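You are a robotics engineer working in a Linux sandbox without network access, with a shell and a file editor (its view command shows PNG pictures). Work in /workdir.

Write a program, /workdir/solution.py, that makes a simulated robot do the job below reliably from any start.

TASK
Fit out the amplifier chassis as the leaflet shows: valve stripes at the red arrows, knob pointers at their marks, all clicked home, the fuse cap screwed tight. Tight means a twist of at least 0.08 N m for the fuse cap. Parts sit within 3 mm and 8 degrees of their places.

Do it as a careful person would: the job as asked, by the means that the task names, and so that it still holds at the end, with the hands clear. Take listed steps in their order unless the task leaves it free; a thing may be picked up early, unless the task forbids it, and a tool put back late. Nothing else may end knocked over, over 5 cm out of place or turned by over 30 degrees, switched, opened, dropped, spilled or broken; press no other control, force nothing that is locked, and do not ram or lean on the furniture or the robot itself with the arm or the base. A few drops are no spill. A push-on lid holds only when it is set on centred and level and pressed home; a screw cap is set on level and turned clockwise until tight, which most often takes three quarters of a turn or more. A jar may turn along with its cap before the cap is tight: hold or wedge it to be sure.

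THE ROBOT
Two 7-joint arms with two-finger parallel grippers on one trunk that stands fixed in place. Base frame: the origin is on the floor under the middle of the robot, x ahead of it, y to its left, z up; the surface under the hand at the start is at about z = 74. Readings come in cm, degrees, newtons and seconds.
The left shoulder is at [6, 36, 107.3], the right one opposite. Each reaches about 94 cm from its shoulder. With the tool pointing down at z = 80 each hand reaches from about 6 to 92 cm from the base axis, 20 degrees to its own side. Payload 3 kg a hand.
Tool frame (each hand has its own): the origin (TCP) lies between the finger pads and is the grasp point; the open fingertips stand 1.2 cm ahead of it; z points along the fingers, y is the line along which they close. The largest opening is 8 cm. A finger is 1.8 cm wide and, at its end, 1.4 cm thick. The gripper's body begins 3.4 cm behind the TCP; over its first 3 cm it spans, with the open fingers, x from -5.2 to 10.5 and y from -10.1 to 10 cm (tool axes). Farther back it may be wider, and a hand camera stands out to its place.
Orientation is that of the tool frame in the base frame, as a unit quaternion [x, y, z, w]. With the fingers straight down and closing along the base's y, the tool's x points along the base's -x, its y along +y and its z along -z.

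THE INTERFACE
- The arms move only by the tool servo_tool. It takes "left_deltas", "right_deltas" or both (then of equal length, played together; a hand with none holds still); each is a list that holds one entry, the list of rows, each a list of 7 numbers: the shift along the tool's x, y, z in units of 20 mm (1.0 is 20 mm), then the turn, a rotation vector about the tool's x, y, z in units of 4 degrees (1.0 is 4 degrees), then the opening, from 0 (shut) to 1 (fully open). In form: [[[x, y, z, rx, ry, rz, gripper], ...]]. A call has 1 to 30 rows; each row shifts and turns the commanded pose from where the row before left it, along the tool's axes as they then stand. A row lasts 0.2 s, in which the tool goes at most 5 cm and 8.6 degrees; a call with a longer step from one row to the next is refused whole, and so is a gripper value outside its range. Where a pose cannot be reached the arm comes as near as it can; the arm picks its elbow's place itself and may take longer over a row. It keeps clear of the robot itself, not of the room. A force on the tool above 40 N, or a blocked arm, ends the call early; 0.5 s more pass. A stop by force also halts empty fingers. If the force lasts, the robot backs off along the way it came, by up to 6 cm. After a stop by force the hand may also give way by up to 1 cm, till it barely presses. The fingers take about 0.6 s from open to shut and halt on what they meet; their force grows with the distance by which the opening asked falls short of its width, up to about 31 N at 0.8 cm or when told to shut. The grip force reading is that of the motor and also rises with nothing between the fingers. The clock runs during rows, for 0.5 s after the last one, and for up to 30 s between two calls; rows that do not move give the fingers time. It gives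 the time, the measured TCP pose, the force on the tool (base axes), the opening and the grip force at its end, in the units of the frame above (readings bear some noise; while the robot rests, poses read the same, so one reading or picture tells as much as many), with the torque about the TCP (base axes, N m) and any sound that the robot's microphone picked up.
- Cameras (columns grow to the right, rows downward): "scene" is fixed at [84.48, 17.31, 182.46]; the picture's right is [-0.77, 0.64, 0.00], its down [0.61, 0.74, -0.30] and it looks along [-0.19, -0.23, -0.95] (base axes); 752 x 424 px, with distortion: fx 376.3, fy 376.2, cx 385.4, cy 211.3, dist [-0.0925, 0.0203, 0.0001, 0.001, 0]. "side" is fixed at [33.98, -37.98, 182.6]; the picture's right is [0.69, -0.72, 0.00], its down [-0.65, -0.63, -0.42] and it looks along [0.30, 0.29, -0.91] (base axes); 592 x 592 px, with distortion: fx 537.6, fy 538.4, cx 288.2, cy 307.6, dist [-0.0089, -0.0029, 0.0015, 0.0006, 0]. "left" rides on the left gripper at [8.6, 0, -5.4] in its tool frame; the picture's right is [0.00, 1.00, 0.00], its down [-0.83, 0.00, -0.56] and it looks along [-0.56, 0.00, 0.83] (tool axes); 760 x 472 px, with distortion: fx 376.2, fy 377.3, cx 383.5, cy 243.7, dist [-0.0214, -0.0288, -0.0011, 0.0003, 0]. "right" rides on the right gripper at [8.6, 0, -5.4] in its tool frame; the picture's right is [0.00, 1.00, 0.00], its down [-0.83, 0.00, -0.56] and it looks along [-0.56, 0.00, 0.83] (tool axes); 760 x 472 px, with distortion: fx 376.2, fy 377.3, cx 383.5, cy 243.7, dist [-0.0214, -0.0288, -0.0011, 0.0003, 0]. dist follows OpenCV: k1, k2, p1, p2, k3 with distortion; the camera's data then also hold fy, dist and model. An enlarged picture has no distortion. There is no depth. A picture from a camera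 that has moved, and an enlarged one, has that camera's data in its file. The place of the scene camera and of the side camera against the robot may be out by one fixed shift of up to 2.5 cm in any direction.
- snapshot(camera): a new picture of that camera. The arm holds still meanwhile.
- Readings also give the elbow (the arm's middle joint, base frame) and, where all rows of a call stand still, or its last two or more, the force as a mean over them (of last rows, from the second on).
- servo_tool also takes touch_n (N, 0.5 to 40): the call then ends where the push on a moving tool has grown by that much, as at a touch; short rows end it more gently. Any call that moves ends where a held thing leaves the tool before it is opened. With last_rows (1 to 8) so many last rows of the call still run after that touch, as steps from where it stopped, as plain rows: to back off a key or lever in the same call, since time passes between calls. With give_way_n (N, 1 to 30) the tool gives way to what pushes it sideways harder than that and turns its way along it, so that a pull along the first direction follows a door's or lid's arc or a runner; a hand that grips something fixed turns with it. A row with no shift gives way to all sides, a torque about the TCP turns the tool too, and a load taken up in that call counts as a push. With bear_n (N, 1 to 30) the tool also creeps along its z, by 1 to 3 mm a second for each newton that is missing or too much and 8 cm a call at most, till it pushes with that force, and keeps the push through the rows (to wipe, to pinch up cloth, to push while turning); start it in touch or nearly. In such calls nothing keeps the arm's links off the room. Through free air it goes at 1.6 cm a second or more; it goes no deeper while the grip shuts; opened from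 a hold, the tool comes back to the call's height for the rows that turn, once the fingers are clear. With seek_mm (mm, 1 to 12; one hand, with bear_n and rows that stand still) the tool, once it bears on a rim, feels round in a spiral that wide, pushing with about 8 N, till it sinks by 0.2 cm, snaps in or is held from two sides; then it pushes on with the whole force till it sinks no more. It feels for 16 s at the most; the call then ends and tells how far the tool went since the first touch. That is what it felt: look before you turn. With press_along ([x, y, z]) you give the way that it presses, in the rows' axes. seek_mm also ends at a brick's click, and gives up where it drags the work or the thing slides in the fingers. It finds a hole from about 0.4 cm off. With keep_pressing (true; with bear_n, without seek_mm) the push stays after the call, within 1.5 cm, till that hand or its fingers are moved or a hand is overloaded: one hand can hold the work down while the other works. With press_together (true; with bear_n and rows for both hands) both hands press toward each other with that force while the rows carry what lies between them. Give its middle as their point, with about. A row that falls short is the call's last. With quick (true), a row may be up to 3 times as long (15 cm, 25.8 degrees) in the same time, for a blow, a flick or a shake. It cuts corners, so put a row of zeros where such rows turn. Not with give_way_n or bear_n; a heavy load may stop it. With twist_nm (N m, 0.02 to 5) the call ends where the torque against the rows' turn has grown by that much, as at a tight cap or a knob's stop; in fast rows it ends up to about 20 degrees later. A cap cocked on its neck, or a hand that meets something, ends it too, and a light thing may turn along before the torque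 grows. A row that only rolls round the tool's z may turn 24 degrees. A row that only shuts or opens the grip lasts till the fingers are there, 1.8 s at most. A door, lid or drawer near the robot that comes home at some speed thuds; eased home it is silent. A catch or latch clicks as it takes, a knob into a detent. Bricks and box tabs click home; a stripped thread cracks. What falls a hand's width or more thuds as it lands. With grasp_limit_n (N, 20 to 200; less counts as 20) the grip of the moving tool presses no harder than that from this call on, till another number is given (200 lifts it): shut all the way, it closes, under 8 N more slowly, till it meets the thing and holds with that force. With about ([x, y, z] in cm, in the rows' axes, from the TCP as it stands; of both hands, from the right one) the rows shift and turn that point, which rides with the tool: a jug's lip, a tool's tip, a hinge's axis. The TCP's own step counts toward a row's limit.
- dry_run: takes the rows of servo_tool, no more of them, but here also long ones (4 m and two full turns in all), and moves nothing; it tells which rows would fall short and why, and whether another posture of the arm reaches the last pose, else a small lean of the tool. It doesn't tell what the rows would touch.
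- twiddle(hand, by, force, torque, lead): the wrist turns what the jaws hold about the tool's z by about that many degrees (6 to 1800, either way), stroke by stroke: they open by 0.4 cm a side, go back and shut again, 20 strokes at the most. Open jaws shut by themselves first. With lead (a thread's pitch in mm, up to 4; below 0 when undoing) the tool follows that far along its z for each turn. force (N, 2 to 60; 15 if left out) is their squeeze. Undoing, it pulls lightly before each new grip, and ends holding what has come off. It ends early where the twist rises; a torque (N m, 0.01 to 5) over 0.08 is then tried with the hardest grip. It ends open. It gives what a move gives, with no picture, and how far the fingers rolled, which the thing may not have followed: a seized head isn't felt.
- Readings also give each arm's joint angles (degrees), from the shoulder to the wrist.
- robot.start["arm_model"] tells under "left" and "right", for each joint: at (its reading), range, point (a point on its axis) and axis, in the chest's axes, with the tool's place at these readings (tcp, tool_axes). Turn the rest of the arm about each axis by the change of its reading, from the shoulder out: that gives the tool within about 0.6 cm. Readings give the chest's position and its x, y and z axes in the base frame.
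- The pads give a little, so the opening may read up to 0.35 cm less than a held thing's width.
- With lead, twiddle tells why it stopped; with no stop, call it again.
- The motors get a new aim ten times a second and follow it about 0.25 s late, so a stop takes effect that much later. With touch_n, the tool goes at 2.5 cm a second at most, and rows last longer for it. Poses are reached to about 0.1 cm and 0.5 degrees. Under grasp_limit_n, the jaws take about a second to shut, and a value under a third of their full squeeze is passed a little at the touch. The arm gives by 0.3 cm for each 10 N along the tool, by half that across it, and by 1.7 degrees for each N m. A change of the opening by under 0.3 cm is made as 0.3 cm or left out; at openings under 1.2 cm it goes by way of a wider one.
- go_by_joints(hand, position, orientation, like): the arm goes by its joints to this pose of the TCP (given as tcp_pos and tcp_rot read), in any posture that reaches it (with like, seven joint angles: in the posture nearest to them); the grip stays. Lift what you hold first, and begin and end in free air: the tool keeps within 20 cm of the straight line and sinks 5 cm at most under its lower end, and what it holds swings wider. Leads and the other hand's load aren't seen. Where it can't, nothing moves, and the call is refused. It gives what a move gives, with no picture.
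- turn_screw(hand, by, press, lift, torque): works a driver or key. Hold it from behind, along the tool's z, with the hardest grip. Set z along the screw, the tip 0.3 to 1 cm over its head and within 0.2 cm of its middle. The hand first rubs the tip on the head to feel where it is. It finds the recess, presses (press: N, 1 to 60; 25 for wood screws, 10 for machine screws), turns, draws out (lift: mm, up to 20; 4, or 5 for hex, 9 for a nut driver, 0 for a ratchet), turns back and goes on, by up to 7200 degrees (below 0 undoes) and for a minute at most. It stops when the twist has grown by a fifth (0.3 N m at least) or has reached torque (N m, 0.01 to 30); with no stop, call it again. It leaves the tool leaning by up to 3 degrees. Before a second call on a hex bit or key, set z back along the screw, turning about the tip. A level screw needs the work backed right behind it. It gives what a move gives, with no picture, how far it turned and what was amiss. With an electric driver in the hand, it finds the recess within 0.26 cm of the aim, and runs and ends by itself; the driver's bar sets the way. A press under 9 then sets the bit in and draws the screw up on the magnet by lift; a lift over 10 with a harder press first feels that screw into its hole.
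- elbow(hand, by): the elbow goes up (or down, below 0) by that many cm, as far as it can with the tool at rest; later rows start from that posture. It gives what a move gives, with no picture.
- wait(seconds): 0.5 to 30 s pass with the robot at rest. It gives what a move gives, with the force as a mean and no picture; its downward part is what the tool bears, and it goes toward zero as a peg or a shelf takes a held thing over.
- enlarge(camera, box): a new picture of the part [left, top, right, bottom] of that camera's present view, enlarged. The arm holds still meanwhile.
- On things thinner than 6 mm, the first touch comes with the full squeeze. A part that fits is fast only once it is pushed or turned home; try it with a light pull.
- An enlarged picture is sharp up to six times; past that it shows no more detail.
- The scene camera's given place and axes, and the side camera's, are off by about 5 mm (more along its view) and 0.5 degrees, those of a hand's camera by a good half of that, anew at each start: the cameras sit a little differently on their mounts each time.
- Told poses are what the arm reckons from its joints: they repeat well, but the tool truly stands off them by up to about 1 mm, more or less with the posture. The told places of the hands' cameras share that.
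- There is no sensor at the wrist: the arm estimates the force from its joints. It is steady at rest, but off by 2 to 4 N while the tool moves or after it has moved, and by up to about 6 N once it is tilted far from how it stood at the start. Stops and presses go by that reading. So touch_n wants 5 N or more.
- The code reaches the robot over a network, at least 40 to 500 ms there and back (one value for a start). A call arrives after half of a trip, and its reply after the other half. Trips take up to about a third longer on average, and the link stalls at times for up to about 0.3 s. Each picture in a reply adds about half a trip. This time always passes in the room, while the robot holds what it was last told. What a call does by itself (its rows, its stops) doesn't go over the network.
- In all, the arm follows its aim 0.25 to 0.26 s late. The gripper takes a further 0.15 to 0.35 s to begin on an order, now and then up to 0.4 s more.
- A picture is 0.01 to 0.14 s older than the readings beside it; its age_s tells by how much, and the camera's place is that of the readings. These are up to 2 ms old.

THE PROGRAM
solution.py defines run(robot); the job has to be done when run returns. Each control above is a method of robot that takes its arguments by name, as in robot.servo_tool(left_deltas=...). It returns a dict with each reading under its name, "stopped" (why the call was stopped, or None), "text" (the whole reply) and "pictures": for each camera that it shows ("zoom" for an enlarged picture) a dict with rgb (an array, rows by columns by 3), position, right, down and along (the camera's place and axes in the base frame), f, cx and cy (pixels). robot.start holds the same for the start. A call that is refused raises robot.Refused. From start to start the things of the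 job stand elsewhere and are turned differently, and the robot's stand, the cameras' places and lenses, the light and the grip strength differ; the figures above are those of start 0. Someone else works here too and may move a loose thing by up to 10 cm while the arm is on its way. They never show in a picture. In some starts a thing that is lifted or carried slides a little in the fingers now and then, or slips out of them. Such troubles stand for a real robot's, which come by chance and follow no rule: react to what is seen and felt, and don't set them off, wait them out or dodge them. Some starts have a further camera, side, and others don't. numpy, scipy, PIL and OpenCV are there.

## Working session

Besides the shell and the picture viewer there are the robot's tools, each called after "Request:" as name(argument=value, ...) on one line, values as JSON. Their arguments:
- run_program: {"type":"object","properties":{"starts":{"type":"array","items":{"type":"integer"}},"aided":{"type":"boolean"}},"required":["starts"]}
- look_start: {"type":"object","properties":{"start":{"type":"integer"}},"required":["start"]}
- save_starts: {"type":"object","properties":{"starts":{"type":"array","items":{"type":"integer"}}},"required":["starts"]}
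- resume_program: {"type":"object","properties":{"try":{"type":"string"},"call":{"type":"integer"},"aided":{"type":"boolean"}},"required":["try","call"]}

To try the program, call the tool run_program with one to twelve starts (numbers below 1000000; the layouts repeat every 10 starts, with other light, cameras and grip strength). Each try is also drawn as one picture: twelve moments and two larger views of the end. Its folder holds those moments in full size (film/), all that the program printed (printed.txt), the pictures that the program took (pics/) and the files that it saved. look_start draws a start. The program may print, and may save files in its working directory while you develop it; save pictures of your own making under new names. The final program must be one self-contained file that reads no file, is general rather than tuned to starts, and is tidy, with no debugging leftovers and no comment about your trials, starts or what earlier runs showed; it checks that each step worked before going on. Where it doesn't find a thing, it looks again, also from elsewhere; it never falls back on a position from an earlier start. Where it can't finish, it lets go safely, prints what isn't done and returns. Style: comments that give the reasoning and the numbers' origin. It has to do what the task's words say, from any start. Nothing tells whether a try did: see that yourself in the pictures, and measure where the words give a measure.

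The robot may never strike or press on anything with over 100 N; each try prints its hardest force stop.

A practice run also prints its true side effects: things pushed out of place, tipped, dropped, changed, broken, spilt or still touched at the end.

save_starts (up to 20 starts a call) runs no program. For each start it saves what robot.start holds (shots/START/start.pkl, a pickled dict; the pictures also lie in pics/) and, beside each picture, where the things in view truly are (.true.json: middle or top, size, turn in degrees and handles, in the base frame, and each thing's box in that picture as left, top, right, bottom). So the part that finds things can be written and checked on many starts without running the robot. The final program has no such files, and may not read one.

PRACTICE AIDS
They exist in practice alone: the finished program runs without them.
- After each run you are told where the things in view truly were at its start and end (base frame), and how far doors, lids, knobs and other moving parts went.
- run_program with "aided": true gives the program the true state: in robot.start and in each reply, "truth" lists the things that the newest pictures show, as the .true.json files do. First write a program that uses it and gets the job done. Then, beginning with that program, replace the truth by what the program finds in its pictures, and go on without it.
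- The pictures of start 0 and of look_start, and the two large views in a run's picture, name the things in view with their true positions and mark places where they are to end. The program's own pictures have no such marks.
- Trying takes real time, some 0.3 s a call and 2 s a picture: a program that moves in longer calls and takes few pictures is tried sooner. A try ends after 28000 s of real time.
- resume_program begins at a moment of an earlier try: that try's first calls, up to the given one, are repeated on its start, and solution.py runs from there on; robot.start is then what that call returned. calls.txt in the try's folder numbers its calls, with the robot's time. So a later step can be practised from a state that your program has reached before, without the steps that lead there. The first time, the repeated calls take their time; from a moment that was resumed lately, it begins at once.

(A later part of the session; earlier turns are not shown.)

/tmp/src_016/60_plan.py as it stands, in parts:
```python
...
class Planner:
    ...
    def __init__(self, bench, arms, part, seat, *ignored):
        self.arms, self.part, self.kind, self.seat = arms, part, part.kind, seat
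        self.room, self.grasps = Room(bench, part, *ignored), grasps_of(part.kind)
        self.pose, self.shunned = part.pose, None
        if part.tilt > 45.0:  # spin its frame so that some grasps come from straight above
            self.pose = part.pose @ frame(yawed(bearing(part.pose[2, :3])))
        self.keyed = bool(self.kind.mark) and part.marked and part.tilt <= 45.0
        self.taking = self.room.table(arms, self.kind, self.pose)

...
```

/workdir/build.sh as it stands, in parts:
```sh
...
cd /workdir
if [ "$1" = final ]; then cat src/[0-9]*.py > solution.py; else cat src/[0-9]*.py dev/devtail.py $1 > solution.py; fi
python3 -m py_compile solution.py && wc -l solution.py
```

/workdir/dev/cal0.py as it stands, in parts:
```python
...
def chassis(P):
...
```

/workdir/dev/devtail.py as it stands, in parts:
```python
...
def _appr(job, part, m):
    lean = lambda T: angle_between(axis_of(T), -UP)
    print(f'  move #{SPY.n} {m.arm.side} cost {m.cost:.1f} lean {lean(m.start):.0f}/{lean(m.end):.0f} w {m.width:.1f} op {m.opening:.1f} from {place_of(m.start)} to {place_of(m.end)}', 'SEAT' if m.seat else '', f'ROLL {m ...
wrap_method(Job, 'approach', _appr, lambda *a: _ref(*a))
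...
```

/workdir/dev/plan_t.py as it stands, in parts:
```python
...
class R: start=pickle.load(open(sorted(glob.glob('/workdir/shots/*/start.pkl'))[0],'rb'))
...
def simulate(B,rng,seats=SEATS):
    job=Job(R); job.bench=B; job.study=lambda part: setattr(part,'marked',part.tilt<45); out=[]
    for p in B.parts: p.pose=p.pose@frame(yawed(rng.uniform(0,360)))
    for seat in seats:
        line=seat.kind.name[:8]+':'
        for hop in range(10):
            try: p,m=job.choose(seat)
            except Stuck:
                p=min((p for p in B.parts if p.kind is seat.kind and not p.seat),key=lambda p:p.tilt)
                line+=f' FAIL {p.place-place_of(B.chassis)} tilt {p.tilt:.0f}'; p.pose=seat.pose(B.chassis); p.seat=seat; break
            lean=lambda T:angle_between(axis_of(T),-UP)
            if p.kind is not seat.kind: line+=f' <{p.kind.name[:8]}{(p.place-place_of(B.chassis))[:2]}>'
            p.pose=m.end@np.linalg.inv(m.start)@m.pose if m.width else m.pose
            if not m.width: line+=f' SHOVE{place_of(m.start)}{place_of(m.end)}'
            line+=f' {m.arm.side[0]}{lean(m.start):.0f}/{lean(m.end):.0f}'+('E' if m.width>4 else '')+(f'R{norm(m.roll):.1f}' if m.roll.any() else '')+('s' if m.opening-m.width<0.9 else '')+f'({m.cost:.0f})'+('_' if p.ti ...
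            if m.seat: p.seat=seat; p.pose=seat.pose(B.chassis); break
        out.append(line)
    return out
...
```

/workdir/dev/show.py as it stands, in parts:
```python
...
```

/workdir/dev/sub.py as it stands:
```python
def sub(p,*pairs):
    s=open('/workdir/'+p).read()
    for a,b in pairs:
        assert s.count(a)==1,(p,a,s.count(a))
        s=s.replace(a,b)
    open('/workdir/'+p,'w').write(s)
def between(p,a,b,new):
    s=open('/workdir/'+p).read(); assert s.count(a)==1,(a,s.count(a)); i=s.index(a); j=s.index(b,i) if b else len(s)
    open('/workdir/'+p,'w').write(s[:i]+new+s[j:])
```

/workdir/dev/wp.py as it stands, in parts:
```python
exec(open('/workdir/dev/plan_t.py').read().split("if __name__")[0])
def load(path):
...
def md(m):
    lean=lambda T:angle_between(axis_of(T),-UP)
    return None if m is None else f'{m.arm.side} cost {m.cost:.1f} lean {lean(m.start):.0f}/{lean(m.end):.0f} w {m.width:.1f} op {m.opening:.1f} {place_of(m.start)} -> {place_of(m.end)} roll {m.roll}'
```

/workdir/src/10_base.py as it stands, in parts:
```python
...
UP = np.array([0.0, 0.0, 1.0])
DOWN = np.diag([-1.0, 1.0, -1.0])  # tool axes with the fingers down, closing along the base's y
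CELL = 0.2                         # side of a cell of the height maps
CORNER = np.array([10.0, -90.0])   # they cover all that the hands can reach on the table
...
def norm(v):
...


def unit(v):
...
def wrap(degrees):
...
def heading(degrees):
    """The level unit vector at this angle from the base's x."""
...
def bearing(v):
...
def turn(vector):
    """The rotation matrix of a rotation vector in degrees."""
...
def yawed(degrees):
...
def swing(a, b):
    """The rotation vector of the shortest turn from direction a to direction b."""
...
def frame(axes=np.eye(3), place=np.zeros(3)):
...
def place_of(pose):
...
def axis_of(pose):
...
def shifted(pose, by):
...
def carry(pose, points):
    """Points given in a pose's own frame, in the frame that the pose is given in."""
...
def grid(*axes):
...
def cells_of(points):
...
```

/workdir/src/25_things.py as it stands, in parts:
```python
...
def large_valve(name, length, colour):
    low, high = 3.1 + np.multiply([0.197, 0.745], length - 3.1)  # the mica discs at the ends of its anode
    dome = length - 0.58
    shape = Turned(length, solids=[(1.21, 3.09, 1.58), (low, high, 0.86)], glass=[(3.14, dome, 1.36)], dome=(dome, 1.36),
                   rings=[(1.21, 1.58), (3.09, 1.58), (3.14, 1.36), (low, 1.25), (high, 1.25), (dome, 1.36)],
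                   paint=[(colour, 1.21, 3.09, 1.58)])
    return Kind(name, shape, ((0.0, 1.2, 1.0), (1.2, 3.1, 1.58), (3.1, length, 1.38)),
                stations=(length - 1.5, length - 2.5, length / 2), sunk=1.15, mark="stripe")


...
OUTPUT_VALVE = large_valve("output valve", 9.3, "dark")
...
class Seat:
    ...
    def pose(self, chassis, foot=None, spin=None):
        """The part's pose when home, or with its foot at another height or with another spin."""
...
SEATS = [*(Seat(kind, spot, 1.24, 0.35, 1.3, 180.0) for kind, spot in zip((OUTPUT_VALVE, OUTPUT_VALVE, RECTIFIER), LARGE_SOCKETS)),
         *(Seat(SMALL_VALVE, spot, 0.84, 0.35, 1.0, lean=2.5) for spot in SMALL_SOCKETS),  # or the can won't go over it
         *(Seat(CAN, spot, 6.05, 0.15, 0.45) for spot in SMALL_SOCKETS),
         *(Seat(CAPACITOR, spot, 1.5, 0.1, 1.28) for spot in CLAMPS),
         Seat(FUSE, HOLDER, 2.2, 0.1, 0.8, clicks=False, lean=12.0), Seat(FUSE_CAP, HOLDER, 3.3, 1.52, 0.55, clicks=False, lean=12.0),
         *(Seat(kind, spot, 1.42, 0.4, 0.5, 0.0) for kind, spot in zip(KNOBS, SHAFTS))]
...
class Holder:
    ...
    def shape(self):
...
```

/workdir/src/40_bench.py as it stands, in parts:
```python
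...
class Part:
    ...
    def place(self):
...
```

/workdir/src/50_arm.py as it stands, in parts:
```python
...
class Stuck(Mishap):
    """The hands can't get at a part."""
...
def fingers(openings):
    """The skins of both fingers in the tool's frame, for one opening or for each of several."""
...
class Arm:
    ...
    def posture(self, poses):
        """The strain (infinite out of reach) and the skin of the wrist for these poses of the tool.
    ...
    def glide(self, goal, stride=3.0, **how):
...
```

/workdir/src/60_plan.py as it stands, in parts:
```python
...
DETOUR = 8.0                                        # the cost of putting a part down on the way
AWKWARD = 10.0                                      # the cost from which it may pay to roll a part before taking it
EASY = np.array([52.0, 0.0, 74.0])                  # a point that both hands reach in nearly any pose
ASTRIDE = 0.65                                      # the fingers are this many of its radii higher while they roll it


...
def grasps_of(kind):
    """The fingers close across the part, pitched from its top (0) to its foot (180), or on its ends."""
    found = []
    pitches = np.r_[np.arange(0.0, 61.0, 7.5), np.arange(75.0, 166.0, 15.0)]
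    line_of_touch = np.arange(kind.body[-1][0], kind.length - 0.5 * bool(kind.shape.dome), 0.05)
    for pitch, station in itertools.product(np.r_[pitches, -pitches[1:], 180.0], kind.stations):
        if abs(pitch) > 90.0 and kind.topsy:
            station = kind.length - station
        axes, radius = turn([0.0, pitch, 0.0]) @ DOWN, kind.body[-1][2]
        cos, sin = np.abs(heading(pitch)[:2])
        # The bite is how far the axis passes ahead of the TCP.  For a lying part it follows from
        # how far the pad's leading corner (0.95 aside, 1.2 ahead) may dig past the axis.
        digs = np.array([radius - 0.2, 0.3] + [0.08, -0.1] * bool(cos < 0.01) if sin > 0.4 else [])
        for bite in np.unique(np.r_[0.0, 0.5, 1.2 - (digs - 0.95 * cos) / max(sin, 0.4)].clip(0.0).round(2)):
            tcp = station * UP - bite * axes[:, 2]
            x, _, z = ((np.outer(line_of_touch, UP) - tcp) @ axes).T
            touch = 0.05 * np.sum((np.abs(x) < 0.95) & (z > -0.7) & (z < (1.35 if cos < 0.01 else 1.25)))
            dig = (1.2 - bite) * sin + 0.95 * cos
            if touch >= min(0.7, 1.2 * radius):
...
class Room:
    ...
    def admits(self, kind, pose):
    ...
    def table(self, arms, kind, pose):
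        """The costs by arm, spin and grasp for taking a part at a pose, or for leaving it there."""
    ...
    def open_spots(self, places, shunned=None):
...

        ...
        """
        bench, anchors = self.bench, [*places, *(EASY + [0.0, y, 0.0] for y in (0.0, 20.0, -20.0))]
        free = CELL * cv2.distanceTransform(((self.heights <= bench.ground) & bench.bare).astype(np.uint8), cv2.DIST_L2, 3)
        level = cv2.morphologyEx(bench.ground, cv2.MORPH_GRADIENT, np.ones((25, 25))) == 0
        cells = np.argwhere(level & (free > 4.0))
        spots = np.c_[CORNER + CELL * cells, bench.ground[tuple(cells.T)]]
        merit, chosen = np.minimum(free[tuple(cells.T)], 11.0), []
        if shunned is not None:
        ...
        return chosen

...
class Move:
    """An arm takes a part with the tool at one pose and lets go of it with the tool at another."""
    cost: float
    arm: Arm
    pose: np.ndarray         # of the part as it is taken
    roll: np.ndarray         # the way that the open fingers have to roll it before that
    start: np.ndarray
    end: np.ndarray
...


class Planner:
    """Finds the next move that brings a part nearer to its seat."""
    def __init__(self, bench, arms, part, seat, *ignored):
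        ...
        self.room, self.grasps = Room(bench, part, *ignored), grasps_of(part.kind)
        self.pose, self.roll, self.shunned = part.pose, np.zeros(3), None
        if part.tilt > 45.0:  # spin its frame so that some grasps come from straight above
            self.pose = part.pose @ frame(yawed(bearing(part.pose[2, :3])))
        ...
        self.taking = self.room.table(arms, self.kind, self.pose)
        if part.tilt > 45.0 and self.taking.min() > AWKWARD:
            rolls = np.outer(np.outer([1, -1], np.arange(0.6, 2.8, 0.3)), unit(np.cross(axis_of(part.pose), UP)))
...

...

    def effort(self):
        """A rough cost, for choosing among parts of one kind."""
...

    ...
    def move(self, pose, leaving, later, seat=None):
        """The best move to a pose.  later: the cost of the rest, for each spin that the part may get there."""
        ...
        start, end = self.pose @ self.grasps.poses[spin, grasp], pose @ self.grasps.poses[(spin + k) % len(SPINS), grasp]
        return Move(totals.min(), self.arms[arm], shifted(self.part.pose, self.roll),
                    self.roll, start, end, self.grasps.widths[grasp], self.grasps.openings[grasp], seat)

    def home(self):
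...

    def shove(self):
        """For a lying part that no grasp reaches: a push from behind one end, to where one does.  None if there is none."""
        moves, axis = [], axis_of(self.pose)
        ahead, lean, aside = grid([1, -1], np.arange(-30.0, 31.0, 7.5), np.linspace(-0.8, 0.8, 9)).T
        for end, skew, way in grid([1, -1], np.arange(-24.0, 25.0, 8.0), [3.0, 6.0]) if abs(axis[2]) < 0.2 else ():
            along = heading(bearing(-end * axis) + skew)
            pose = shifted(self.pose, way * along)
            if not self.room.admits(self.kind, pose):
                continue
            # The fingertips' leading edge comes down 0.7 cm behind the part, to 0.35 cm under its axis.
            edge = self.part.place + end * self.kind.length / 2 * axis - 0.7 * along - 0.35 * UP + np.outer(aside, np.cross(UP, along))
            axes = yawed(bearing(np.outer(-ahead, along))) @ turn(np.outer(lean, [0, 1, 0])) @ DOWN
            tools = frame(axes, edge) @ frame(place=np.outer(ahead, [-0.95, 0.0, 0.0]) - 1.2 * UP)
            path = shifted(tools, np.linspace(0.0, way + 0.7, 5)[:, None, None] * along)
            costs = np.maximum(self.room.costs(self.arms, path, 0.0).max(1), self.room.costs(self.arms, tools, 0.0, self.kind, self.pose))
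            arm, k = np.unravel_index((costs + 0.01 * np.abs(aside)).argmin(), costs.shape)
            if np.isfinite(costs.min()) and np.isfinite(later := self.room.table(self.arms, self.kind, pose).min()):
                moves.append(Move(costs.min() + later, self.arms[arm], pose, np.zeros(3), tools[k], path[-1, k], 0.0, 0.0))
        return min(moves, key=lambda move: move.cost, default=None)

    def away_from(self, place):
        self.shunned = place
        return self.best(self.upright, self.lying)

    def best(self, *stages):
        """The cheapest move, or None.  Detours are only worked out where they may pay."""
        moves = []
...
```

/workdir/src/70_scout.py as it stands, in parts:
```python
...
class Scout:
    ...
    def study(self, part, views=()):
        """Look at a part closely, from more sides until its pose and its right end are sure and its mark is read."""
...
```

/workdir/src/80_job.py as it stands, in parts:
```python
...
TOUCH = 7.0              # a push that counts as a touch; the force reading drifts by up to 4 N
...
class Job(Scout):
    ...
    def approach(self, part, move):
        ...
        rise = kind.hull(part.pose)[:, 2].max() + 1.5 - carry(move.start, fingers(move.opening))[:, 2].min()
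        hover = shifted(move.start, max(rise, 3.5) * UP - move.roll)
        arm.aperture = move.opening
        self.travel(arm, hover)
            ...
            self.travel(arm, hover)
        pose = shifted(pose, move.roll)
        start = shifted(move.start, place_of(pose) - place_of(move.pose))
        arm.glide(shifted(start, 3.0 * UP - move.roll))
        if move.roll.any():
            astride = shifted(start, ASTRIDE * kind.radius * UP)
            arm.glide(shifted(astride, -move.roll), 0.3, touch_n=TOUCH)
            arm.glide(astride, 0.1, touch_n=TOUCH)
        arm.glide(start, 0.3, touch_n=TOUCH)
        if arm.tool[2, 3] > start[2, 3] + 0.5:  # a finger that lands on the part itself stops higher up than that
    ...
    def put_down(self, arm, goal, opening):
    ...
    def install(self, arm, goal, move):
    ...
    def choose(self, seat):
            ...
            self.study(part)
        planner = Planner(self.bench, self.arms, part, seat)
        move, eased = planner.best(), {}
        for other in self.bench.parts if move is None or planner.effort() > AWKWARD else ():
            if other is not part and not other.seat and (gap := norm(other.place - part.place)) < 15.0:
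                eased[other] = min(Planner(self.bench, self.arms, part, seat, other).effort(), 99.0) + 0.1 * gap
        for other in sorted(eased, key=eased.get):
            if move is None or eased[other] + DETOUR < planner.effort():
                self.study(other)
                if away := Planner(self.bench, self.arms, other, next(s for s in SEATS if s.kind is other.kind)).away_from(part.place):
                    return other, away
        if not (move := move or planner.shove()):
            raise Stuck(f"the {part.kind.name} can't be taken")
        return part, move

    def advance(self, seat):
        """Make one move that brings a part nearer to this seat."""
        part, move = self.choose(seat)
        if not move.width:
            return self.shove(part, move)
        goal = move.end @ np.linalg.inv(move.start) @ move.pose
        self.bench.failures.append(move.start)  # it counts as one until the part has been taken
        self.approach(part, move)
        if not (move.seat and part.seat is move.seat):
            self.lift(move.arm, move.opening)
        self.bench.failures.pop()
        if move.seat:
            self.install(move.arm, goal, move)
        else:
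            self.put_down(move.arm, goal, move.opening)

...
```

View /workdir/pics/a.png

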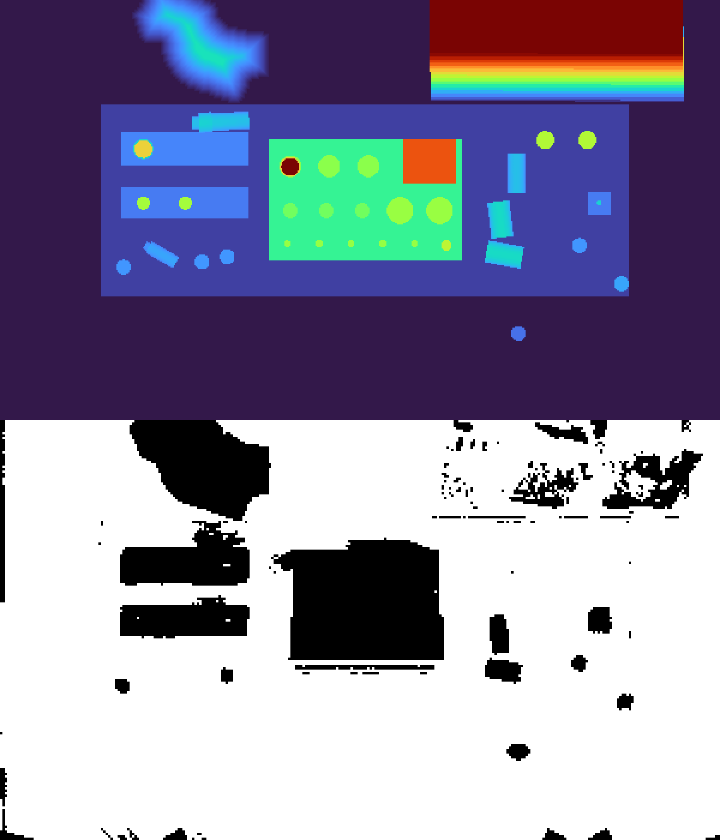

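```bash
cd /workdir && cat > /tmp/e1.py <<'EOF'
exec(open('/workdir/dev/sub.py').read())
sub('src/60_plan.py',("((self.heights <= bench.ground) & bench.bare)","((self.heights < bench.ground + 0.05) & bench.bare)"))
EOF
python3 /tmp/e1.py; cat > /tmp/d1.py <<'EOF'
exec(open('/workdir/dev/wp.py').read())
job,B=load('/workdir/runs/030_start13/world_144.pkl'); print(B.fixed.dtype,B.ground.dtype,(B.fixed-B.ground)[200,450])
part=[p for p in B.parts if p.kind is OUTPUT_VALVE and not p.seat][0]
seat=SEATS[1]
P=Planner(B,job.arms,part,seat); print(P.effort(),P.roll, np.array(P.spots), md(P.best()))
print(md(P.shove()))
P.taking=P.room.table(P.arms,P.kind,part.pose@frame(yawed(bearing(part.pose[2,:3])))); print(P.taking.min())
for dx in (0,.5,1,1.5,2,2.5,3):
  print(dx,[round(float(P.room.table(P.arms,P.kind,shifted(P.pose,[dx-P.roll[0],dy,0])).min()),1) for dy in (-6,-3,0,3,6,9,12,15,18,21)])
EOF
OMP_NUM_THREADS=1 python3 /tmp/d1.py
```

```text
float64 float32 2.4224907235748105e-06
33.0765013035186 [ 2.1  0.1 -0. ] [[100.6   3.6  74.1]
 [100.2  -1.4  74.1]
 [ 52.    0.   74.1]
 [ 52.   20.   74.1]
 [ 50.8 -14.6  74.1]] left cost 75.7 lean 23/3 w 2.8 op 3.6 [91.2 23.2 77.6] -> [52.  -0.1 77. ] roll [ 2.1  0.1 -0. ]
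None
inf
0 [inf, 16.2, inf, inf, inf, inf, inf, inf, 11.8, 8.8]
0.5 [inf, 16.6, inf, inf, inf, inf, inf, inf, 12.2, 9.2]
1 [inf, inf, inf, inf, inf, inf, inf, inf, 12.6, 9.6]
1.5 [inf, inf, inf, inf, inf, inf, inf, inf, 12.9, 10.0]
2 [inf, inf, 19.9, 21.6, 17.3, 18.3, 18.3, inf, 13.4, 11.0]
2.5 [inf, 22.1, 21.6, inf, 17.0, 18.6, 19.6, inf, 16.8, 13.6]
3 [inf, inf, 22.0, inf, 19.1, 19.1, inf, inf, inf, 14.0]
```

```bash
cd /workdir && python3 dev/show.py 030_start13 3 0.6 o903 o925 o973 2>&1 | tail -2; grep -n "^#\?9\(0[3-8]\|2[5-9]\|4[89]\|5[0-3]\)\b" runs/030_start13/calls.txt | cut -c1-260 | head -30
```

```text
903:903 2366.4 s enlarge
904:904 2367.6 s servo_tool
905:905 2369.6 s servo_tool
906:906 2373.5 s servo_tool
907:907 2374.7 s servo_tool
908:908 2381.5 s servo_tool
925:925 2428.6 s enlarge
926:926 2429.6 s servo_tool
927:927 2431.9 s servo_tool
928:928 2436.2 s servo_tool
929:929 2437.5 s servo_tool
948:948 2495.0 s enlarge
949:949 2496.0 s servo_tool
950:950 2498.0 s servo_tool
951:951 2500.0 s servo_tool
952:952 2501.3 s servo_tool
953:953 2507.9 s servo_tool
```

View /workdir/pics/a.png

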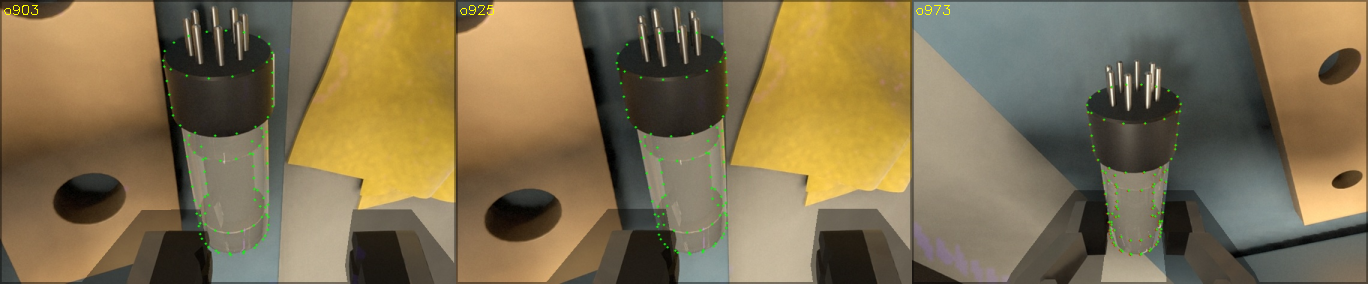

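```bash
cd /workdir && cat > /tmp/e2.py <<'EOF'
exec(open('/workdir/dev/sub.py').read())
P='src/60_plan.py'
sub(P,
("""AWKWARD = 10.0                                      # the cost from which it may pay to roll a part before taking it
""","""AWKWARD = 10.0                                      # the cost from which it may pay to make room before taking a part
"""),
("""ASTRIDE = 0.65                                      # the fingers are this many of its radii higher while they roll it
""",""),
("np.r_[np.arange(0.0, 61.0, 7.5), np.arange(75.0, 166.0, 15.0)]","np.r_[np.arange(0.0, 61.0, 7.5), np.arange(75.0, 166.0, 15.0), 127.5, 142.5]"),
("""        # how far the pad's leading corner (0.95 aside, 1.2 ahead) may dig past the axis.
        digs = np.array([radius - 0.2, 0.3] + [0.08, -0.1] * bool(cos < 0.01) if sin > 0.4 else [])
""","""        # how far the pad's leading corner (0.95 aside, 1.2 ahead) may dig past the axis.  The
        # fingertips are rounded: with hardly any dig they hold a thick part but ride up a thin one.
        digs = np.array([radius - 0.2, 0.3] + [0.08, -0.1] * bool(cos < 0.01 and radius > 1.3) if sin > 0.4 else [])
"""),
("""        cells = np.argwhere(level & (free > 4.0))
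        spots = np.c_[CORNER + CELL * cells, bench.ground[tuple(cells.T)]]
""","""        cells = np.argwhere((level & (free > 4.0))[:cells_of(EASY + 28.0)[0]])  # farther out a hand has to lean to reach
        spots = np.c_[CORNER + CELL * cells, bench.ground[tuple(cells.T)]]
"""),
("""    roll: np.ndarray         # the way that the open fingers have to roll it before that
""",""),
("    pose: np.ndarray         # of the part as it is taken\n","    pose: np.ndarray         # of the part at the end\n"),
("        self.pose, self.roll, self.shunned = part.pose, np.zeros(3), None\n","        self.pose, self.shunned = part.pose, None\n"),
("""        return Move(totals.min(), self.arms[arm], shifted(self.part.pose, self.roll),
                    self.roll, start, end, self.grasps.widths[grasp], self.grasps.openings[grasp], seat)
""","""        return Move(totals.min(), self.arms[arm], end @ np.linalg.inv(start) @ self.part.pose, start, end,
                    self.grasps.widths[grasp], self.grasps.openings[grasp], seat)
"""),
)
between(P,"        if part.tilt > 45.0 and self.taking.min() > AWKWARD:","    def effort(self):","\n")
between(P,"    def shove(self):","    def away_from(self, place):",'''    def shove(self):
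        """For a lying part: the best push from behind one end, to where it is easier to take.  None if there is none."""
        moves, axis, skin = [], axis_of(self.pose), fingers(0.0)
        spin, *lean, aside = grid([0, 90, 180, 270], *[np.arange(-30, 31, 10)] * 2, np.linspace(-0.8, 0.8, 5)).T
        for end, skew in grid([1, -1], np.arange(-24.0, 25.0, 8.0)) if abs(axis[2]) < 0.2 else ():
            along = heading(bearing(-end * axis) + skew)
            # The fingertips come down to 0.35 cm under its axis, with 0.7 cm to spare behind it.
            tips = self.part.place + end * self.kind.length / 2 * axis - 0.35 * UP + np.outer(aside, np.cross(UP, along))
            tools = frame(turn(np.c_[(*lean, 0.0 * spin)]) @ yawed(bearing(along) + spin) @ DOWN, tips) @ frame(place=-1.2 * UP)
            points = carry(tools, skin) - tips[:, None]
            ahead = np.where(points[..., 2] < self.kind.radius + 0.35, points @ along, 0.0).max(1)
            tools = shifted(tools, np.outer(-ahead - 0.7, along))
            costs = self.room.costs(self.arms, tools, 0.0, self.kind, self.pose)
            for way in np.arange(1.0, 13.0):
                pose, ends = shifted(self.pose, way * along), shifted(tools, (way + 0.7) * along)
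                costs = np.maximum(costs, self.room.costs(self.arms, ends, 0.0))
                if np.isinf(costs.min()) or way > 2.0 and not self.room.admits(self.kind, pose):
                    break
                totals = costs / 2 + 2.0 * np.abs(aside) + 0.4 * way + 0.1 * abs(skew)
                arm, k = np.unravel_index(totals.argmin(), totals.shape)
                if way > 1.0 and totals.min() < min((move.cost for move in moves), default=np.inf):
                    later = self.room.table(self.arms, self.kind, pose).min()
                    moves.append(Move(totals.min() + later, self.arms[arm], pose, tools[k], ends[k], 0.0, 0.0))
        return min((move for move in moves if np.isfinite(move.cost)), key=lambda move: move.cost, default=None)

''')
J='src/80_job.py'
sub(J,
("        hover = shifted(move.start, max(rise, 3.5) * UP - move.roll)\n","        hover, planned = shifted(move.start, max(rise, 3.5) * UP), part.place\n"),
("""        pose = shifted(pose, move.roll)
        start = shifted(move.start, place_of(pose) - place_of(move.pose))
        arm.glide(shifted(start, 3.0 * UP - move.roll))
        if move.roll.any():
            astride = shifted(start, ASTRIDE * kind.radius * UP)
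            arm.glide(shifted(astride, -move.roll), 0.3, touch_n=TOUCH)
            arm.glide(astride, 0.1, touch_n=TOUCH)
""","""        start = shifted(move.start, place_of(pose) - planned)
        arm.glide(shifted(start, 3.0 * UP))
"""),
("""        goal = move.end @ np.linalg.inv(move.start) @ move.pose
""",""),
("self.install(move.arm, goal, move)","self.install(move.arm, move.pose, move)"),
("self.put_down(move.arm, goal, move.opening)","self.put_down(move.arm, move.pose, move.opening)"),
("""        if not (move := move or planner.shove()):
            raise Stuck(f"the {part.kind.name} can't be taken")
        return part, move
""","""        if (move is None or planner.taking.min() > AWKWARD) and (shove := planner.shove()):
            if move is None or shove.cost + DETOUR / 2 < planner.taking.min():
                return part, shove
        if move is None:
            raise Stuck(f"the {part.kind.name} can't be taken")
        return part, move
"""))
sub('dev/devtail.py',(", f'ROLL {m.roll}' if m.roll.any() else ''",""))
sub('dev/wp.py',(" roll {m.roll}",""))
sub('dev/plan_t.py',("p.pose=m.end@np.linalg.inv(m.start)@m.pose if m.width else m.pose","p.pose=m.pose"),("+(f'R{norm(m.roll):.1f}' if m.roll.any() else '')",""))
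EOF
python3 /tmp/e2.py; cat > /tmp/d1.py <<'EOF'
exec(open('/workdir/dev/wp.py').read())
job,B=load('/workdir/runs/030_start13/world_144.pkl')
part=[p for p in B.parts if p.kind is OUTPUT_VALVE and not p.seat][0]
seat=SEATS[1]
P=Planner(B,job.arms,part,seat); print(P.effort(), np.array(P.spots), md(P.best()))
t=time.time(); m=P.shove(); print(md(m),time.time()-t); print(m.start)
for dx in (-0.2,0,.3,.6,1,1.5):
  print(dx,[round(float(P.room.table(P.arms,P.kind,shifted(P.pose,[dx,dy,0])).min()),1) for dy in np.arange(-7,0,.5)])
job,B=load('/workdir/runs/030_start11/world_584.pkl')
print(simulate(B,np.random.default_rng(0),SEATS[12:13]))
EOF
OMP_NUM_THREADS=1 python3 /tmp/d1.py
```

```text
inf [[ 79.8  49.2  74.1]
 [ 55.    5.   74.1]
 [ 52.    0.   74.1]
 [ 52.   20.   74.1]
 [ 50.8 -14.6  74.1]] None
left cost 26.1 lean 28/28 w 0.0 op 0.0 [89.6 30.  77.3] -> [89.8 26.3 77.3] 2.188119888305664
[[-0.1  0.9  0.3 89.6]
 [ 0.9 -0.   0.3 30. ]
 [ 0.3  0.4 -0.9 77.3]
 [ 0.   0.   0.   1. ]]
-0.2 [inf, inf, 15.9, inf, inf, inf, inf, inf, 16.0, inf, inf, inf, inf, inf]
0 [inf, inf, 16.0, inf, inf, inf, inf, inf, 16.2, inf, inf, inf, inf, inf]
0.3 [17.8, 17.8, 16.3, inf, 18.0, 17.9, 16.4, 17.9, 16.4, inf, inf, inf, inf, inf]
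0.6 [18.1, 18.0, 16.5, inf, 18.2, 18.1, 18.3, 18.2, 16.7, inf, inf, inf, inf, inf]
1 [18.4, 18.4, 16.9, inf, inf, inf, inf, inf, inf, inf, inf, inf, inf, inf]
1.5 [inf, inf, inf, inf, inf, inf, inf, inf, inf, inf, inf, inf, inf, inf]
['fuse cap: FAIL [-21.9  11.3  -4.2] tilt 180']
```

```bash
cd /workdir && cat > /tmp/d2.py <<'EOF'
exec(open('/workdir/dev/wp.py').read())
np.set_printoptions(precision=2,suppress=True)
job,B=load('/workdir/runs/030_start13/world_144.pkl'); arm=job.arms[0]
print(arm.shoulder, R.start['arm_model']['left']['range'])
for p in ([86.5,31.5,80],[89.6,17,77],[89.6,23,77],[89.6,41,77],[91.7,21,77.6]):
    out=unit((np.array(p)-arm.shoulder)*[1,1,0])
    print(p,[round(float(arm.posture(frame(turn(swing(-UP,-UP*np.cos(np.radians(a))+out*np.sin(np.radians(a))))@DOWN,p))[0]),2) for a in range(0,31,3)])
EOF
OMP_NUM_THREADS=1 python3 /tmp/d2.py; grep -h -A3 "^chest position\|left shoulder" runs/030_start13/printed.txt | head; for s in 3 13; do ls shots/$s 2>/dev/null | head -2; done; ls shots
```

```text
[  6.01  36.   107.33] [[-164.0, 164.0], [-99.0, 99.0], [-164.0, 164.0], [6.0, 174.0], [-164.0, 164.0], [-33.0, 179.0], [-209.0, 119.0]]
[86.5, 31.5, 80] [inf, 0.77, 0.5, 0.3, 0.16, 0.06, 0.05, 0.21, 0.51, 0.91, inf]
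[89.6, 17, 77] [inf, inf, inf, inf, inf, inf, inf, 0.9, 0.72, 0.72, 0.9]
[89.6, 23, 77] [inf, inf, inf, inf, inf, inf, 0.77, 0.58, 0.52, 0.65, 0.93]
[89.6, 41, 77] [inf, inf, inf, inf, inf, 0.75, 0.54, 0.4, 0.45, 0.66, 1.01]
[91.7, 21, 77.6] [inf, inf, inf, inf, inf, inf, inf, inf, inf, 0.89, 0.93]
pics
start.pkl
pics
start.pkl
0
1
10
11
12
13
14
15
16
17
18
19
2
3
4
5
6
7
8
9
```

```bash
cd /workdir && cat > /tmp/e3.py <<'EOF'
exec(open('/workdir/dev/sub.py').read())
P='src/60_plan.py'
between(P,"    def shove(self):","    def away_from(self, place):",'''    def shove(self):
        """For a lying part: the best push from behind one end, towards where it is easier to take.  None if there is none."""
        best, axis = None, axis_of(self.pose)
        spin, *lean, aside = grid([0, 90, 180, 270], *[np.arange(-30, 31, 10)] * 2, np.linspace(-0.8, 0.8, 5)).T
        for skew, end in grid([0, 8, -8, 16, -16, 24, -24], [1, -1]) if abs(axis[2]) < 0.2 else ():
            along = heading(bearing(-end * axis) + skew)
            # The fingertips come down to 0.35 cm under its axis, with 0.7 cm to spare behind it.
            tips = self.part.place + end * self.kind.length / 2 * axis - 0.35 * UP + np.outer(aside, np.cross(UP, along))
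            tools = frame(turn(np.c_[(*lean, 0.0 * spin)]) @ yawed(bearing(along) + spin) @ DOWN, tips) @ frame(place=-1.2 * UP)
            skin = carry(tools, fingers(0.0)) - tips[:, None]
            tools = shifted(tools, np.outer(-0.7 - np.where(skin[..., 2] < self.kind.radius + 0.35, skin @ along, 0.0).max(1), along))
            costs, takings = self.room.costs(self.arms, tools, 0.0, self.kind, self.pose), []
            for way in range(1, 22):
                if way <= SHOVE:
                    costs = np.maximum(costs, self.room.costs(self.arms, shifted(tools, (way + 0.7) * along), 0.0))
                totals = costs / 2 + 2.0 * np.abs(aside) + 0.4 * way + 0.2 * abs(skew)
                pose = shifted(self.pose, way * along)
                if totals.min() >= (best.cost if best else np.inf) or way > 2 and not self.room.admits(self.kind, pose):
                    break
                # It ends a little off its aim, so the places 1 cm short of that and beyond it count too.
                takings.append(self.room.table(self.arms, self.kind, pose).min())
                cost = totals.min() + np.mean(np.minimum(takings[-3:], 4 * AWKWARD))
                if way > 2 and np.isfinite(takings[-2]) and cost < (best.cost if best else np.inf):
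                    (arm, k), step = np.unravel_index(totals.argmin(), totals.shape), min(way - 1, SHOVE) * along
                    best = Move(cost, self.arms[arm], shifted(self.part.pose, step), tools[k], shifted(tools[k], step + 0.7 * along), 0.0, 0.0)
        return best

''')
sub(P,("EASY = np.array(","SHOVE = 6                                           # how far a part is pushed along before it is looked at again\nEASY = np.array("),
("""    line_of_touch = np.arange(kind.body[-1][0], kind.length - 0.5 * bool(kind.shape.dome), 0.05)
""",""),
("""        axes, radius = turn([0.0, pitch, 0.0]) @ DOWN, kind.body[-1][2]
""","""        low, high, radius = next(stretch for stretch in kind.body if station < stretch[1])
        line_of_touch = np.arange(low, min(high, kind.length - 0.5 * bool(kind.shape.dome)), 0.05)
        axes = turn([0.0, pitch, 0.0]) @ DOWN
"""))
sub('src/25_things.py',("stations=(length - 1.5, length - 2.5, length / 2), sunk=1.15","stations=(length - 1.5, length - 2.5, length / 2, 2.1), sunk=1.15"))
EOF
python3 /tmp/e3.py; cat > /tmp/d1.py <<'EOF'
exec(open('/workdir/dev/wp.py').read())
job,B=load('/workdir/runs/030_start13/world_144.pkl')
part=[p for p in B.parts if p.kind is OUTPUT_VALVE and not p.seat][0]
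seat=SEATS[1]
P=Planner(B,job.arms,part,seat)
for dx in (-0.2,0,.3,.6,1,1.5):
  print(dx,[round(float(P.room.table(P.arms,P.kind,shifted(P.pose,[dx,dy,0])).min()),1) for dy in np.arange(12,22,1)])
t=time.time(); m=P.shove(); print(md(m),time.time()-t); print(m.start)
t=time.time(); print(simulate(B,np.random.default_rng(0),SEATS[1:3]),time.time()-t)
EOF
OMP_NUM_THREADS=1 python3 /tmp/d1.py
```

```text
-0.2 [inf, inf, inf, inf, 11.2, 11.0, 8.6, 8.3, 5.8, 5.9]
0 [inf, inf, inf, inf, 11.4, 11.1, 8.7, 8.4, 6.0, 6.0]
0.3 [inf, inf, inf, inf, 11.6, 11.3, 8.9, 8.6, 6.2, 6.2]
0.6 [inf, inf, inf, inf, 11.9, 10.8, 9.2, 8.8, 6.4, 6.5]
1 [inf, inf, inf, inf, 12.5, 11.1, 9.5, 9.0, 6.7, 6.8]
1.5 [inf, inf, inf, inf, 11.7, 11.5, 9.9, 9.5, 7.2, 7.3]
left cost 32.5 lean 22/22 w 0.0 op 0.0 [89.4 16.8 77. ] -> [90.9 23.4 77. ] 4.621780872344971
[[ 0.2  0.9  0.3 89.4]
 [ 1.  -0.2 -0.2 16.8]
 [-0.1  0.4 -0.9 77. ]
 [ 0.   0.   0.   1. ]]
['output v: <rectifie[ 8.5 37. ]> l7/8(15) <small va[-0.5 30. ]> l7/8(10) SHOVE[89.3 30.4 77.4][89.5 25.7 77.4] l22/22s(22)_ l23/15s(49)_ l45/45(18) l7/8(7)', 'rectifie: r15/15(5)'] 43.22950315475464
```

```bash
cd /workdir && cat > /tmp/e4.py <<'EOF'
exec(open('/workdir/dev/sub.py').read())
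P='src/60_plan.py'
sub(P,("""        for skew, end in grid([0, 8, -8, 16, -16, 24, -24], [1, -1]) if abs(axis[2]) < 0.2 else ():
""","""        square = wrap(4 * (bearing(self.room.bench.chassis[:3, 0]) - bearing(axis))) / 4  # the racks stand square to the chassis
        for skew, end in grid([0.0, square] if abs(square) < 25.0 else [0.0], [1, -1]) if abs(axis[2]) < 0.2 else ():
"""),
('''"""For a lying part: the best push from behind one end, towards where it is easier to take.  None if there is none."""''',
'''"""For a lying part: the best push along itself or along a wall, towards where it is easier to take, or None."""'''))
between('src/80_job.py',"        planner = Planner(self.bench, self.arms, part, seat)\n","    def advance(self, seat):",'''        planner = Planner(self.bench, self.arms, part, seat)
        move, effort = planner.best(), planner.effort()
        if move and planner.taking.min() <= AWKWARD:
            return part, move
        near = [other for other in self.bench.parts if other is not part and not other.seat and norm(other.place - part.place) < 15.0]
        eased = {other: min(Planner(self.bench, self.arms, part, seat, other).effort(), 99.0) + 0.1 * norm(other.place - part.place) for other in near}
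        near.sort(key=eased.get)
        if cleared := self.clear([other for other in near if eased[other] + DETOUR < min(effort, 99.0)], part):
            return cleared
        if (shove := planner.shove()) and (move is None or shove.cost + DETOUR / 2 < planner.taking.min()):
            return part, shove
        if choice := (part, move) if move else self.clear(near, part):  # it may take more than one out of the way
            return choice
        raise Stuck(f"the {part.kind.name} can't be taken")

    def clear(self, others, part):
        """The first of these parts that can be moved out of the way of another, with its move; else None."""
        for other in others:
            self.study(other)
            if move := Planner(self.bench, self.arms, other, next(seat for seat in SEATS if seat.kind is other.kind)).away_from(part.place):
                return other, move
        return None

''')
EOF
python3 /tmp/e4.py; cat > /tmp/d1.py <<'EOF'
exec(open('/workdir/dev/wp.py').read())
job,B=load('/workdir/runs/030_start13/world_144.pkl')
part=[p for p in B.parts if p.kind is OUTPUT_VALVE and not p.seat][0]
seat=SEATS[1]
P=Planner(B,job.arms,part,seat)
t=time.time(); m=P.shove(); print(md(m),time.time()-t); print(m.start)
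t=time.time(); print(simulate(B,np.random.default_rng(0),SEATS[1:3]),time.time()-t)
EOF
OMP_NUM_THREADS=1 python3 /tmp/d1.py; ls dev/world*.pkl; export OMP_NUM_THREADS=1; (N=6 python3 dev/plan_t.py 3 & N=6 python3 dev/plan_t.py 13 & N=6 python3 dev/plan_t.py 9 &  N=6 python3 dev/plan_t.py 19 & wait) 2>&1 | cut -c1-900
```

```text
left cost 42.6 lean 28/28 w 0.0 op 0.0 [89.8 30.  77.3] -> [89.8 26.3 77.3] 1.0504240989685059
[[-0.1  0.9  0.3 89.8]
 [ 0.9 -0.1  0.3 30. ]
 [ 0.3  0.3 -0.9 77.3]
 [ 0.   0.   0.   1. ]]
['output v: SHOVE[89.8 30.  77.3][89.8 26.3 77.3] l28/28s(43)_ l23/15s(47)_ l45/45(17) l8/8(5)', 'rectifie: l23/23(11)'] 20.161306142807007
dev/world0.pkl
dev/world1.pkl
dev/world11.pkl
dev/world14.pkl
dev/world17.pkl
dev/world2.pkl
dev/world3.pkl
dev/world4.pkl
dev/world5.pkl
dev/world6.pkl
dev/world7.pkl
dev/world8.pkl
dev/world9.pkl
Traceback (most recent call last):
  File "/workdir/dev/plan_t.py", line 31, in <module>
    t0=time.time(); B=world(s); have=[p.kind for p in B.parts]
                      ~~~~~^^^
  File "/workdir/dev/plan_t.py", line 7, in world
    ch,F,ground,fixed,bare,H,leaf=pickle.load(open(f'/workdir/dev/world{s}.pkl','rb'))
                                              ~~~~^^^^^^^^^^^^^^^^^^^^^^^^^^^^^^^^^^^
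FileNotFoundError: [Errno 2] No such file or directory: '/workdir/dev/world19.pkl'
Traceback (most recent call last):
  File "/workdir/dev/plan_t.py", line 31, in <module>
    t0=time.time(); B=world(s); have=[p.kind for p in B.parts]
                      ~~~~~^^^
  File "/workdir/dev/plan_t.py", line 7, in world
    ch,F,ground,fixed,bare,H,leaf=pickle.load(open(f'/workdir/dev/world{s}.pkl','rb'))
                                              ~~~~^^^^^^^^^^^^^^^^^^^^^^^^^^^^^^^^^^^
FileNotFoundError: [Errno 2] No such file or directory: '/workdir/dev/world13.pkl'
start 9 output v: l7/8(2) | output v: l15/15(5) | rectifie: l8/8(11) r0/0(2) | small va: l0/0(2) | small va: l7/8(2) | small va: SHOVE[75.3  7.8 76.5][75.3 14.5 76.5] l20/20s(19)_ l0/10Es(43)_ l45/45(19) r8/8(2) 30
start 3 output v: l8/8(4) | output v: <small va[ 3.7 25.5]> l0/10E(39)_ SHOVE[89.6 29.9 77.2][89.6 25.2 77.2] l28/28s(27)_ l24/15s(49)_ r37/53(18) l8/8(5) | rectifie: l15/15(16) r15/15(5) | small va: l0/0(2) | small va: l7/8(3) | small va: l45/45(17) r8/8(3) 46
```

```bash
cd /workdir && cat > /tmp/d1.py <<'EOF'
exec(open('/workdir/dev/wp.py').read())
job,B=load('/workdir/runs/030_start13/world_144.pkl')
part=[p for p in B.parts if p.kind is OUTPUT_VALVE and not p.seat][0]
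seat=SEATS[1]
self=Planner(B,job.arms,part,seat); axis=axis_of(self.pose)
print([(place_of(p),bearing(p[:3,0])) for h,p in B.holders], bearing(axis))
for variant in range(3):
  if variant==1: self=Planner(B,job.arms,part,seat,*[p for p in B.parts if p.seat]); print('no installed')
  if variant==2: self=Planner(B,job.arms,part,seat,*[p for p in B.parts if p.seat or p.place[1]>10]); print('none')
  spin, *lean, aside = grid([0, 90, 180, 270], *[np.arange(-30, 31, 5)] * 2, np.linspace(-0.8, 0.8, 5)).T
  for brg in (93,90,87):
    along=heading(brg); end=1
    tips = self.part.place + end * self.kind.length / 2 * axis - 0.35 * UP + np.outer(aside, np.cross(UP, along))
    tools = frame(turn(np.c_[(*lean, 0.0 * spin)]) @ yawed(bearing(along) + spin) @ DOWN, tips) @ frame(place=-1.2 * UP)
    skin = carry(tools, fingers(0.0)) - tips[:, None]
    tools = shifted(tools, np.outer(-0.7 - np.where(skin[..., 2] < self.kind.radius + 0.35, skin @ along, 0.0).max(1), along))
    costs = self.room.costs(self.arms, tools, 0.0, self.kind, self.pose); out=[costs.min()]
    for way in range(1,19):
        costs=np.maximum(costs, self.room.costs(self.arms, shifted(tools, (way + 0.7) * along), 0.0)); out.append(costs.min())
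        if way==6: k=costs[0].argmin(); info=(spin[k],lean[0][k],lean[1][k],aside[k])
    print(brg,np.array(out),info,[int(self.room.admits(self.kind,shifted(self.pose,w*along))) for w in range(1,20)])
EOF
OMP_NUM_THREADS=1 python3 /tmp/d1.py
```

```text
[(array([ 76.1, -40. ,  76.1]), np.float64(0.015967289247530922)), (array([76.1, 29. , 76.1]), np.float64(0.031019761528833338)), (array([85.1, 29. , 76.3]), np.float64(0.06675875241906364))] -87.16768676271725
93 [inf inf inf inf inf inf inf inf inf inf inf inf inf inf inf inf inf inf inf] (np.float64(0.0), np.float64(-30.0), np.float64(-30.0), np.float64(-0.8)) [1, 1, 0, 0, 0, 0, 0, 0, 0, 0, 0, 0, 0, 0, 0, 0, 0, 0, 0]
90 [inf inf inf inf inf inf inf inf inf inf inf inf inf inf inf inf inf inf inf] (np.float64(0.0), np.float64(-30.0), np.float64(-30.0), np.float64(-0.8)) [1, 1, 1, 1, 1, 1, 1, 1, 1, 1, 1, 1, 1, 1, 1, 1, 1, 1, 1]
87 [11.6  inf  inf  inf  inf  inf  inf  inf  inf  inf  inf  inf  inf  inf  inf  inf  inf  inf  inf] (np.float64(0.0), np.float64(-30.0), np.float64(-30.0), np.float64(-0.8)) [1, 1, 1, 1, 1, 1, 1, 1, 1, 1, 1, 1, 1, 1, 1, 1, 1, 1, 1]
no installed
93 [10.3 10.3 10.7 10.7 10.7 10.7 10.7 10.7  inf  inf  inf  inf  inf  inf  inf  inf  inf  inf  inf] (np.float64(90.0), np.float64(-10.0), np.float64(-20.0), np.float64(0.40000000000000013)) [1, 1, 0, 0, 0, 0, 0, 0, 0, 0, 0, 0, 0, 0, 0, 0, 0, 0, 0]
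90 [inf inf inf inf inf inf inf inf inf inf inf inf inf inf inf inf inf inf inf] (np.float64(0.0), np.float64(-30.0), np.float64(-30.0), np.float64(-0.8)) [1, 1, 1, 1, 1, 1, 1, 1, 1, 1, 1, 1, 1, 1, 1, 1, 1, 1, 1]
87 [11.6  inf  inf  inf  inf  inf  inf  inf  inf  inf  inf  inf  inf  inf  inf  inf  inf  inf  inf] (np.float64(0.0), np.float64(-30.0), np.float64(-30.0), np.float64(-0.8)) [1, 1, 1, 1, 1, 1, 1, 1, 1, 1, 1, 1, 1, 1, 1, 1, 1, 1, 1]
none
93 [10.3 10.3 10.7 10.7 10.7 10.7 10.7 10.7 11.  11.  11.  11.  11.  11.  11.  11.   inf  inf  inf] (np.float64(90.0), np.float64(-10.0), np.float64(-20.0), np.float64(0.40000000000000013)) [1, 1, 0, 0, 0, 0, 0, 0, 0, 0, 0, 0, 0, 0, 0, 0, 0, 0, 0]
90 [inf inf inf inf inf inf inf inf inf inf inf inf inf inf inf inf inf inf inf] (np.float64(0.0), np.float64(-30.0), np.float64(-30.0), np.float64(-0.8)) [1, 1, 1, 1, 1, 1, 1, 1, 1, 1, 1, 1, 1, 1, 1, 1, 1, 1, 1]
87 [11.6  inf  inf  inf  inf  inf  inf  inf  inf  inf  inf  inf  inf  inf  inf  inf  inf  inf  inf] (np.float64(0.0), np.float64(-30.0), np.float64(-30.0), np.float64(-0.8)) [1, 1, 1, 1, 1, 1, 1, 1, 1, 1, 1, 1, 1, 1, 1, 1, 1, 1, 1]
```

```bash
cd /workdir && cat dev/exp_end.py; cat dev/runpics.py; cat build.sh
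```

```text
MOUNTS = {'left': ([[0.9999986272349153, 0.001623462635664514, -0.00033150770145376745, 0.24208195774205343], [-0.0016233013545030564, 0.9999985642506296, 0.0004861989230276597, -0.1811146877081924], [0.00033229655127682973, -0.00048566011868995577, 0.9999998268566108, -0.36257575153960975], [0.0, 0.0, 0.0, 1.0]], [1.0571428571428572, 1.0, 0.9358270418668497]), 'right': ([[0.999992892461156, 0.0018327955467367938, 0.0032948274089806533, 0.13103327114604335], [-0.0018216920076966478, 0.9999926627834574, -0.0033698393848439483, 0.03757809326593226], [-0.003300979460736243, 0.003363813272821942, 0.9999888940857623, -0.059253764857633805], [0.0, 0.0, 0.0, 1.0]], [1.0215078630897318, 1.0, 0.9745212593313859])}
def resumed(robot):
    now = dict(robot.start)
    pics = {c: robot.snapshot(camera=c)['pictures'][c] for c in ('left', 'right')}
    robot.start = dict(now, pictures=pics, arm_model={'left': {'point': [[6.0, 36.0, 0.0]]}, 'right': {'point': [[6.0, -36.0, 0.0]]}})
    robot.start['left_joint angles'], robot.start['right_joint angles'] = [7.5, -15.7, 8.7, 139.6, 2.9, 56.0, 14.2], [8.6, 4.8, 5.0, 119.4, -0.5, 55.8, 13.9]
    job = Job(robot)
    for arm in job.arms:
        arm.mount, arm.white = map(np.array, MOUNTS[arm.side])
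    return job

def experiment(robot):
    job = resumed(robot)
    true = frame(place=[71.5, -11.0, 79.4])
    job.bench = Bench(true); job.bench.fixed += 2.0
    job.bench.parts = [Part(s.kind, s.pose(true), s, True, True) for s in SEATS]
    LAST['job'] = job
    for off, yaw in (((0.6, 0.2, 0), 1.0), ((5, -6, 0), 10.0)):
        job.bench.move_chassis(frame(yawed(yaw), place_of(true) + off))
        job.locate()
    job.inspect()
exec(open("/workdir/dev/env.py").read())
import json,re
def zooms(run):
    """call number -> picture dict"""
    calls=[l.split() for l in open(f'/workdir/runs/{run}/calls.txt')]
    ns=[int(c[0]) for c in calls if 'enlarge' in c]
    fs=sorted(glob.glob(f'/workdir/runs/{run}/pics/*_zoom.png'),key=lambda f:int(os.path.basename(f).split('_')[0]))
    return dict(zip(ns,fs))
def pic(f):
    d=json.load(open(f[:-3]+'json')); d['rgb']=cv2.imread(f)[:,:,::-1].copy(); return d
import pickle
def run_arms(run):
    A={}
    for f in sorted(glob.glob(f'/workdir/runs/{run}/k*.pkl')):
        d=pickle.load(open(f,'rb'))
        if d['side'] not in A: a=A[d['side']]=FakeArm(d['side']); a.mount,a.white,a.load=d['mount'],d['white'],None; a.lens=np.linalg.inv(d['tool'])@d['told']
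    return A
def run_view(run,n,target,cache={}):
    if run not in cache: cache[run]=zooms(run),run_arms(run),{int(l.split()[0]):l for l in open(f'/workdir/runs/{run}/calls.txt')}
    Z,A,C=cache[run]; arm=A['left' if 'left' in C[n] else 'right']; v=View(pic(Z[n]),arm,np.asarray(target,float)); return v
def kept(run,name='held'):
    Z=zooms(run)
    for f in sorted(glob.glob(f'/workdir/runs/{run}/k*_{name}.pkl')):
        d=pickle.load(open(f,'rb')); a=FakeArm(d['side']); a.mount,a.white,a.tool,a.load=d['mount'],d['white'],d['tool'],None
        v=View(pic(Z[d['n']]),a,place_of(d['guess']))
        for finger in np.split(fingers(d['opening'] + 0.1), 2): v.hide(carry(v.tool, finger * [1.15, 1.0, 1.0] + 0.1 * UP))
        yield d,v,{q.kind.name:q.kind for q in SEATS}[d['kind']]
#!/bin/bash
# build.sh [final | experiment file]
cd /workdir
if [ "$1" = final ]; then cat src/[0-9]*.py > solution.py; else cat src/[0-9]*.py dev/devtail.py $1 > solution.py; fi
python3 -m py_compile solution.py && wc -l solution.py
```

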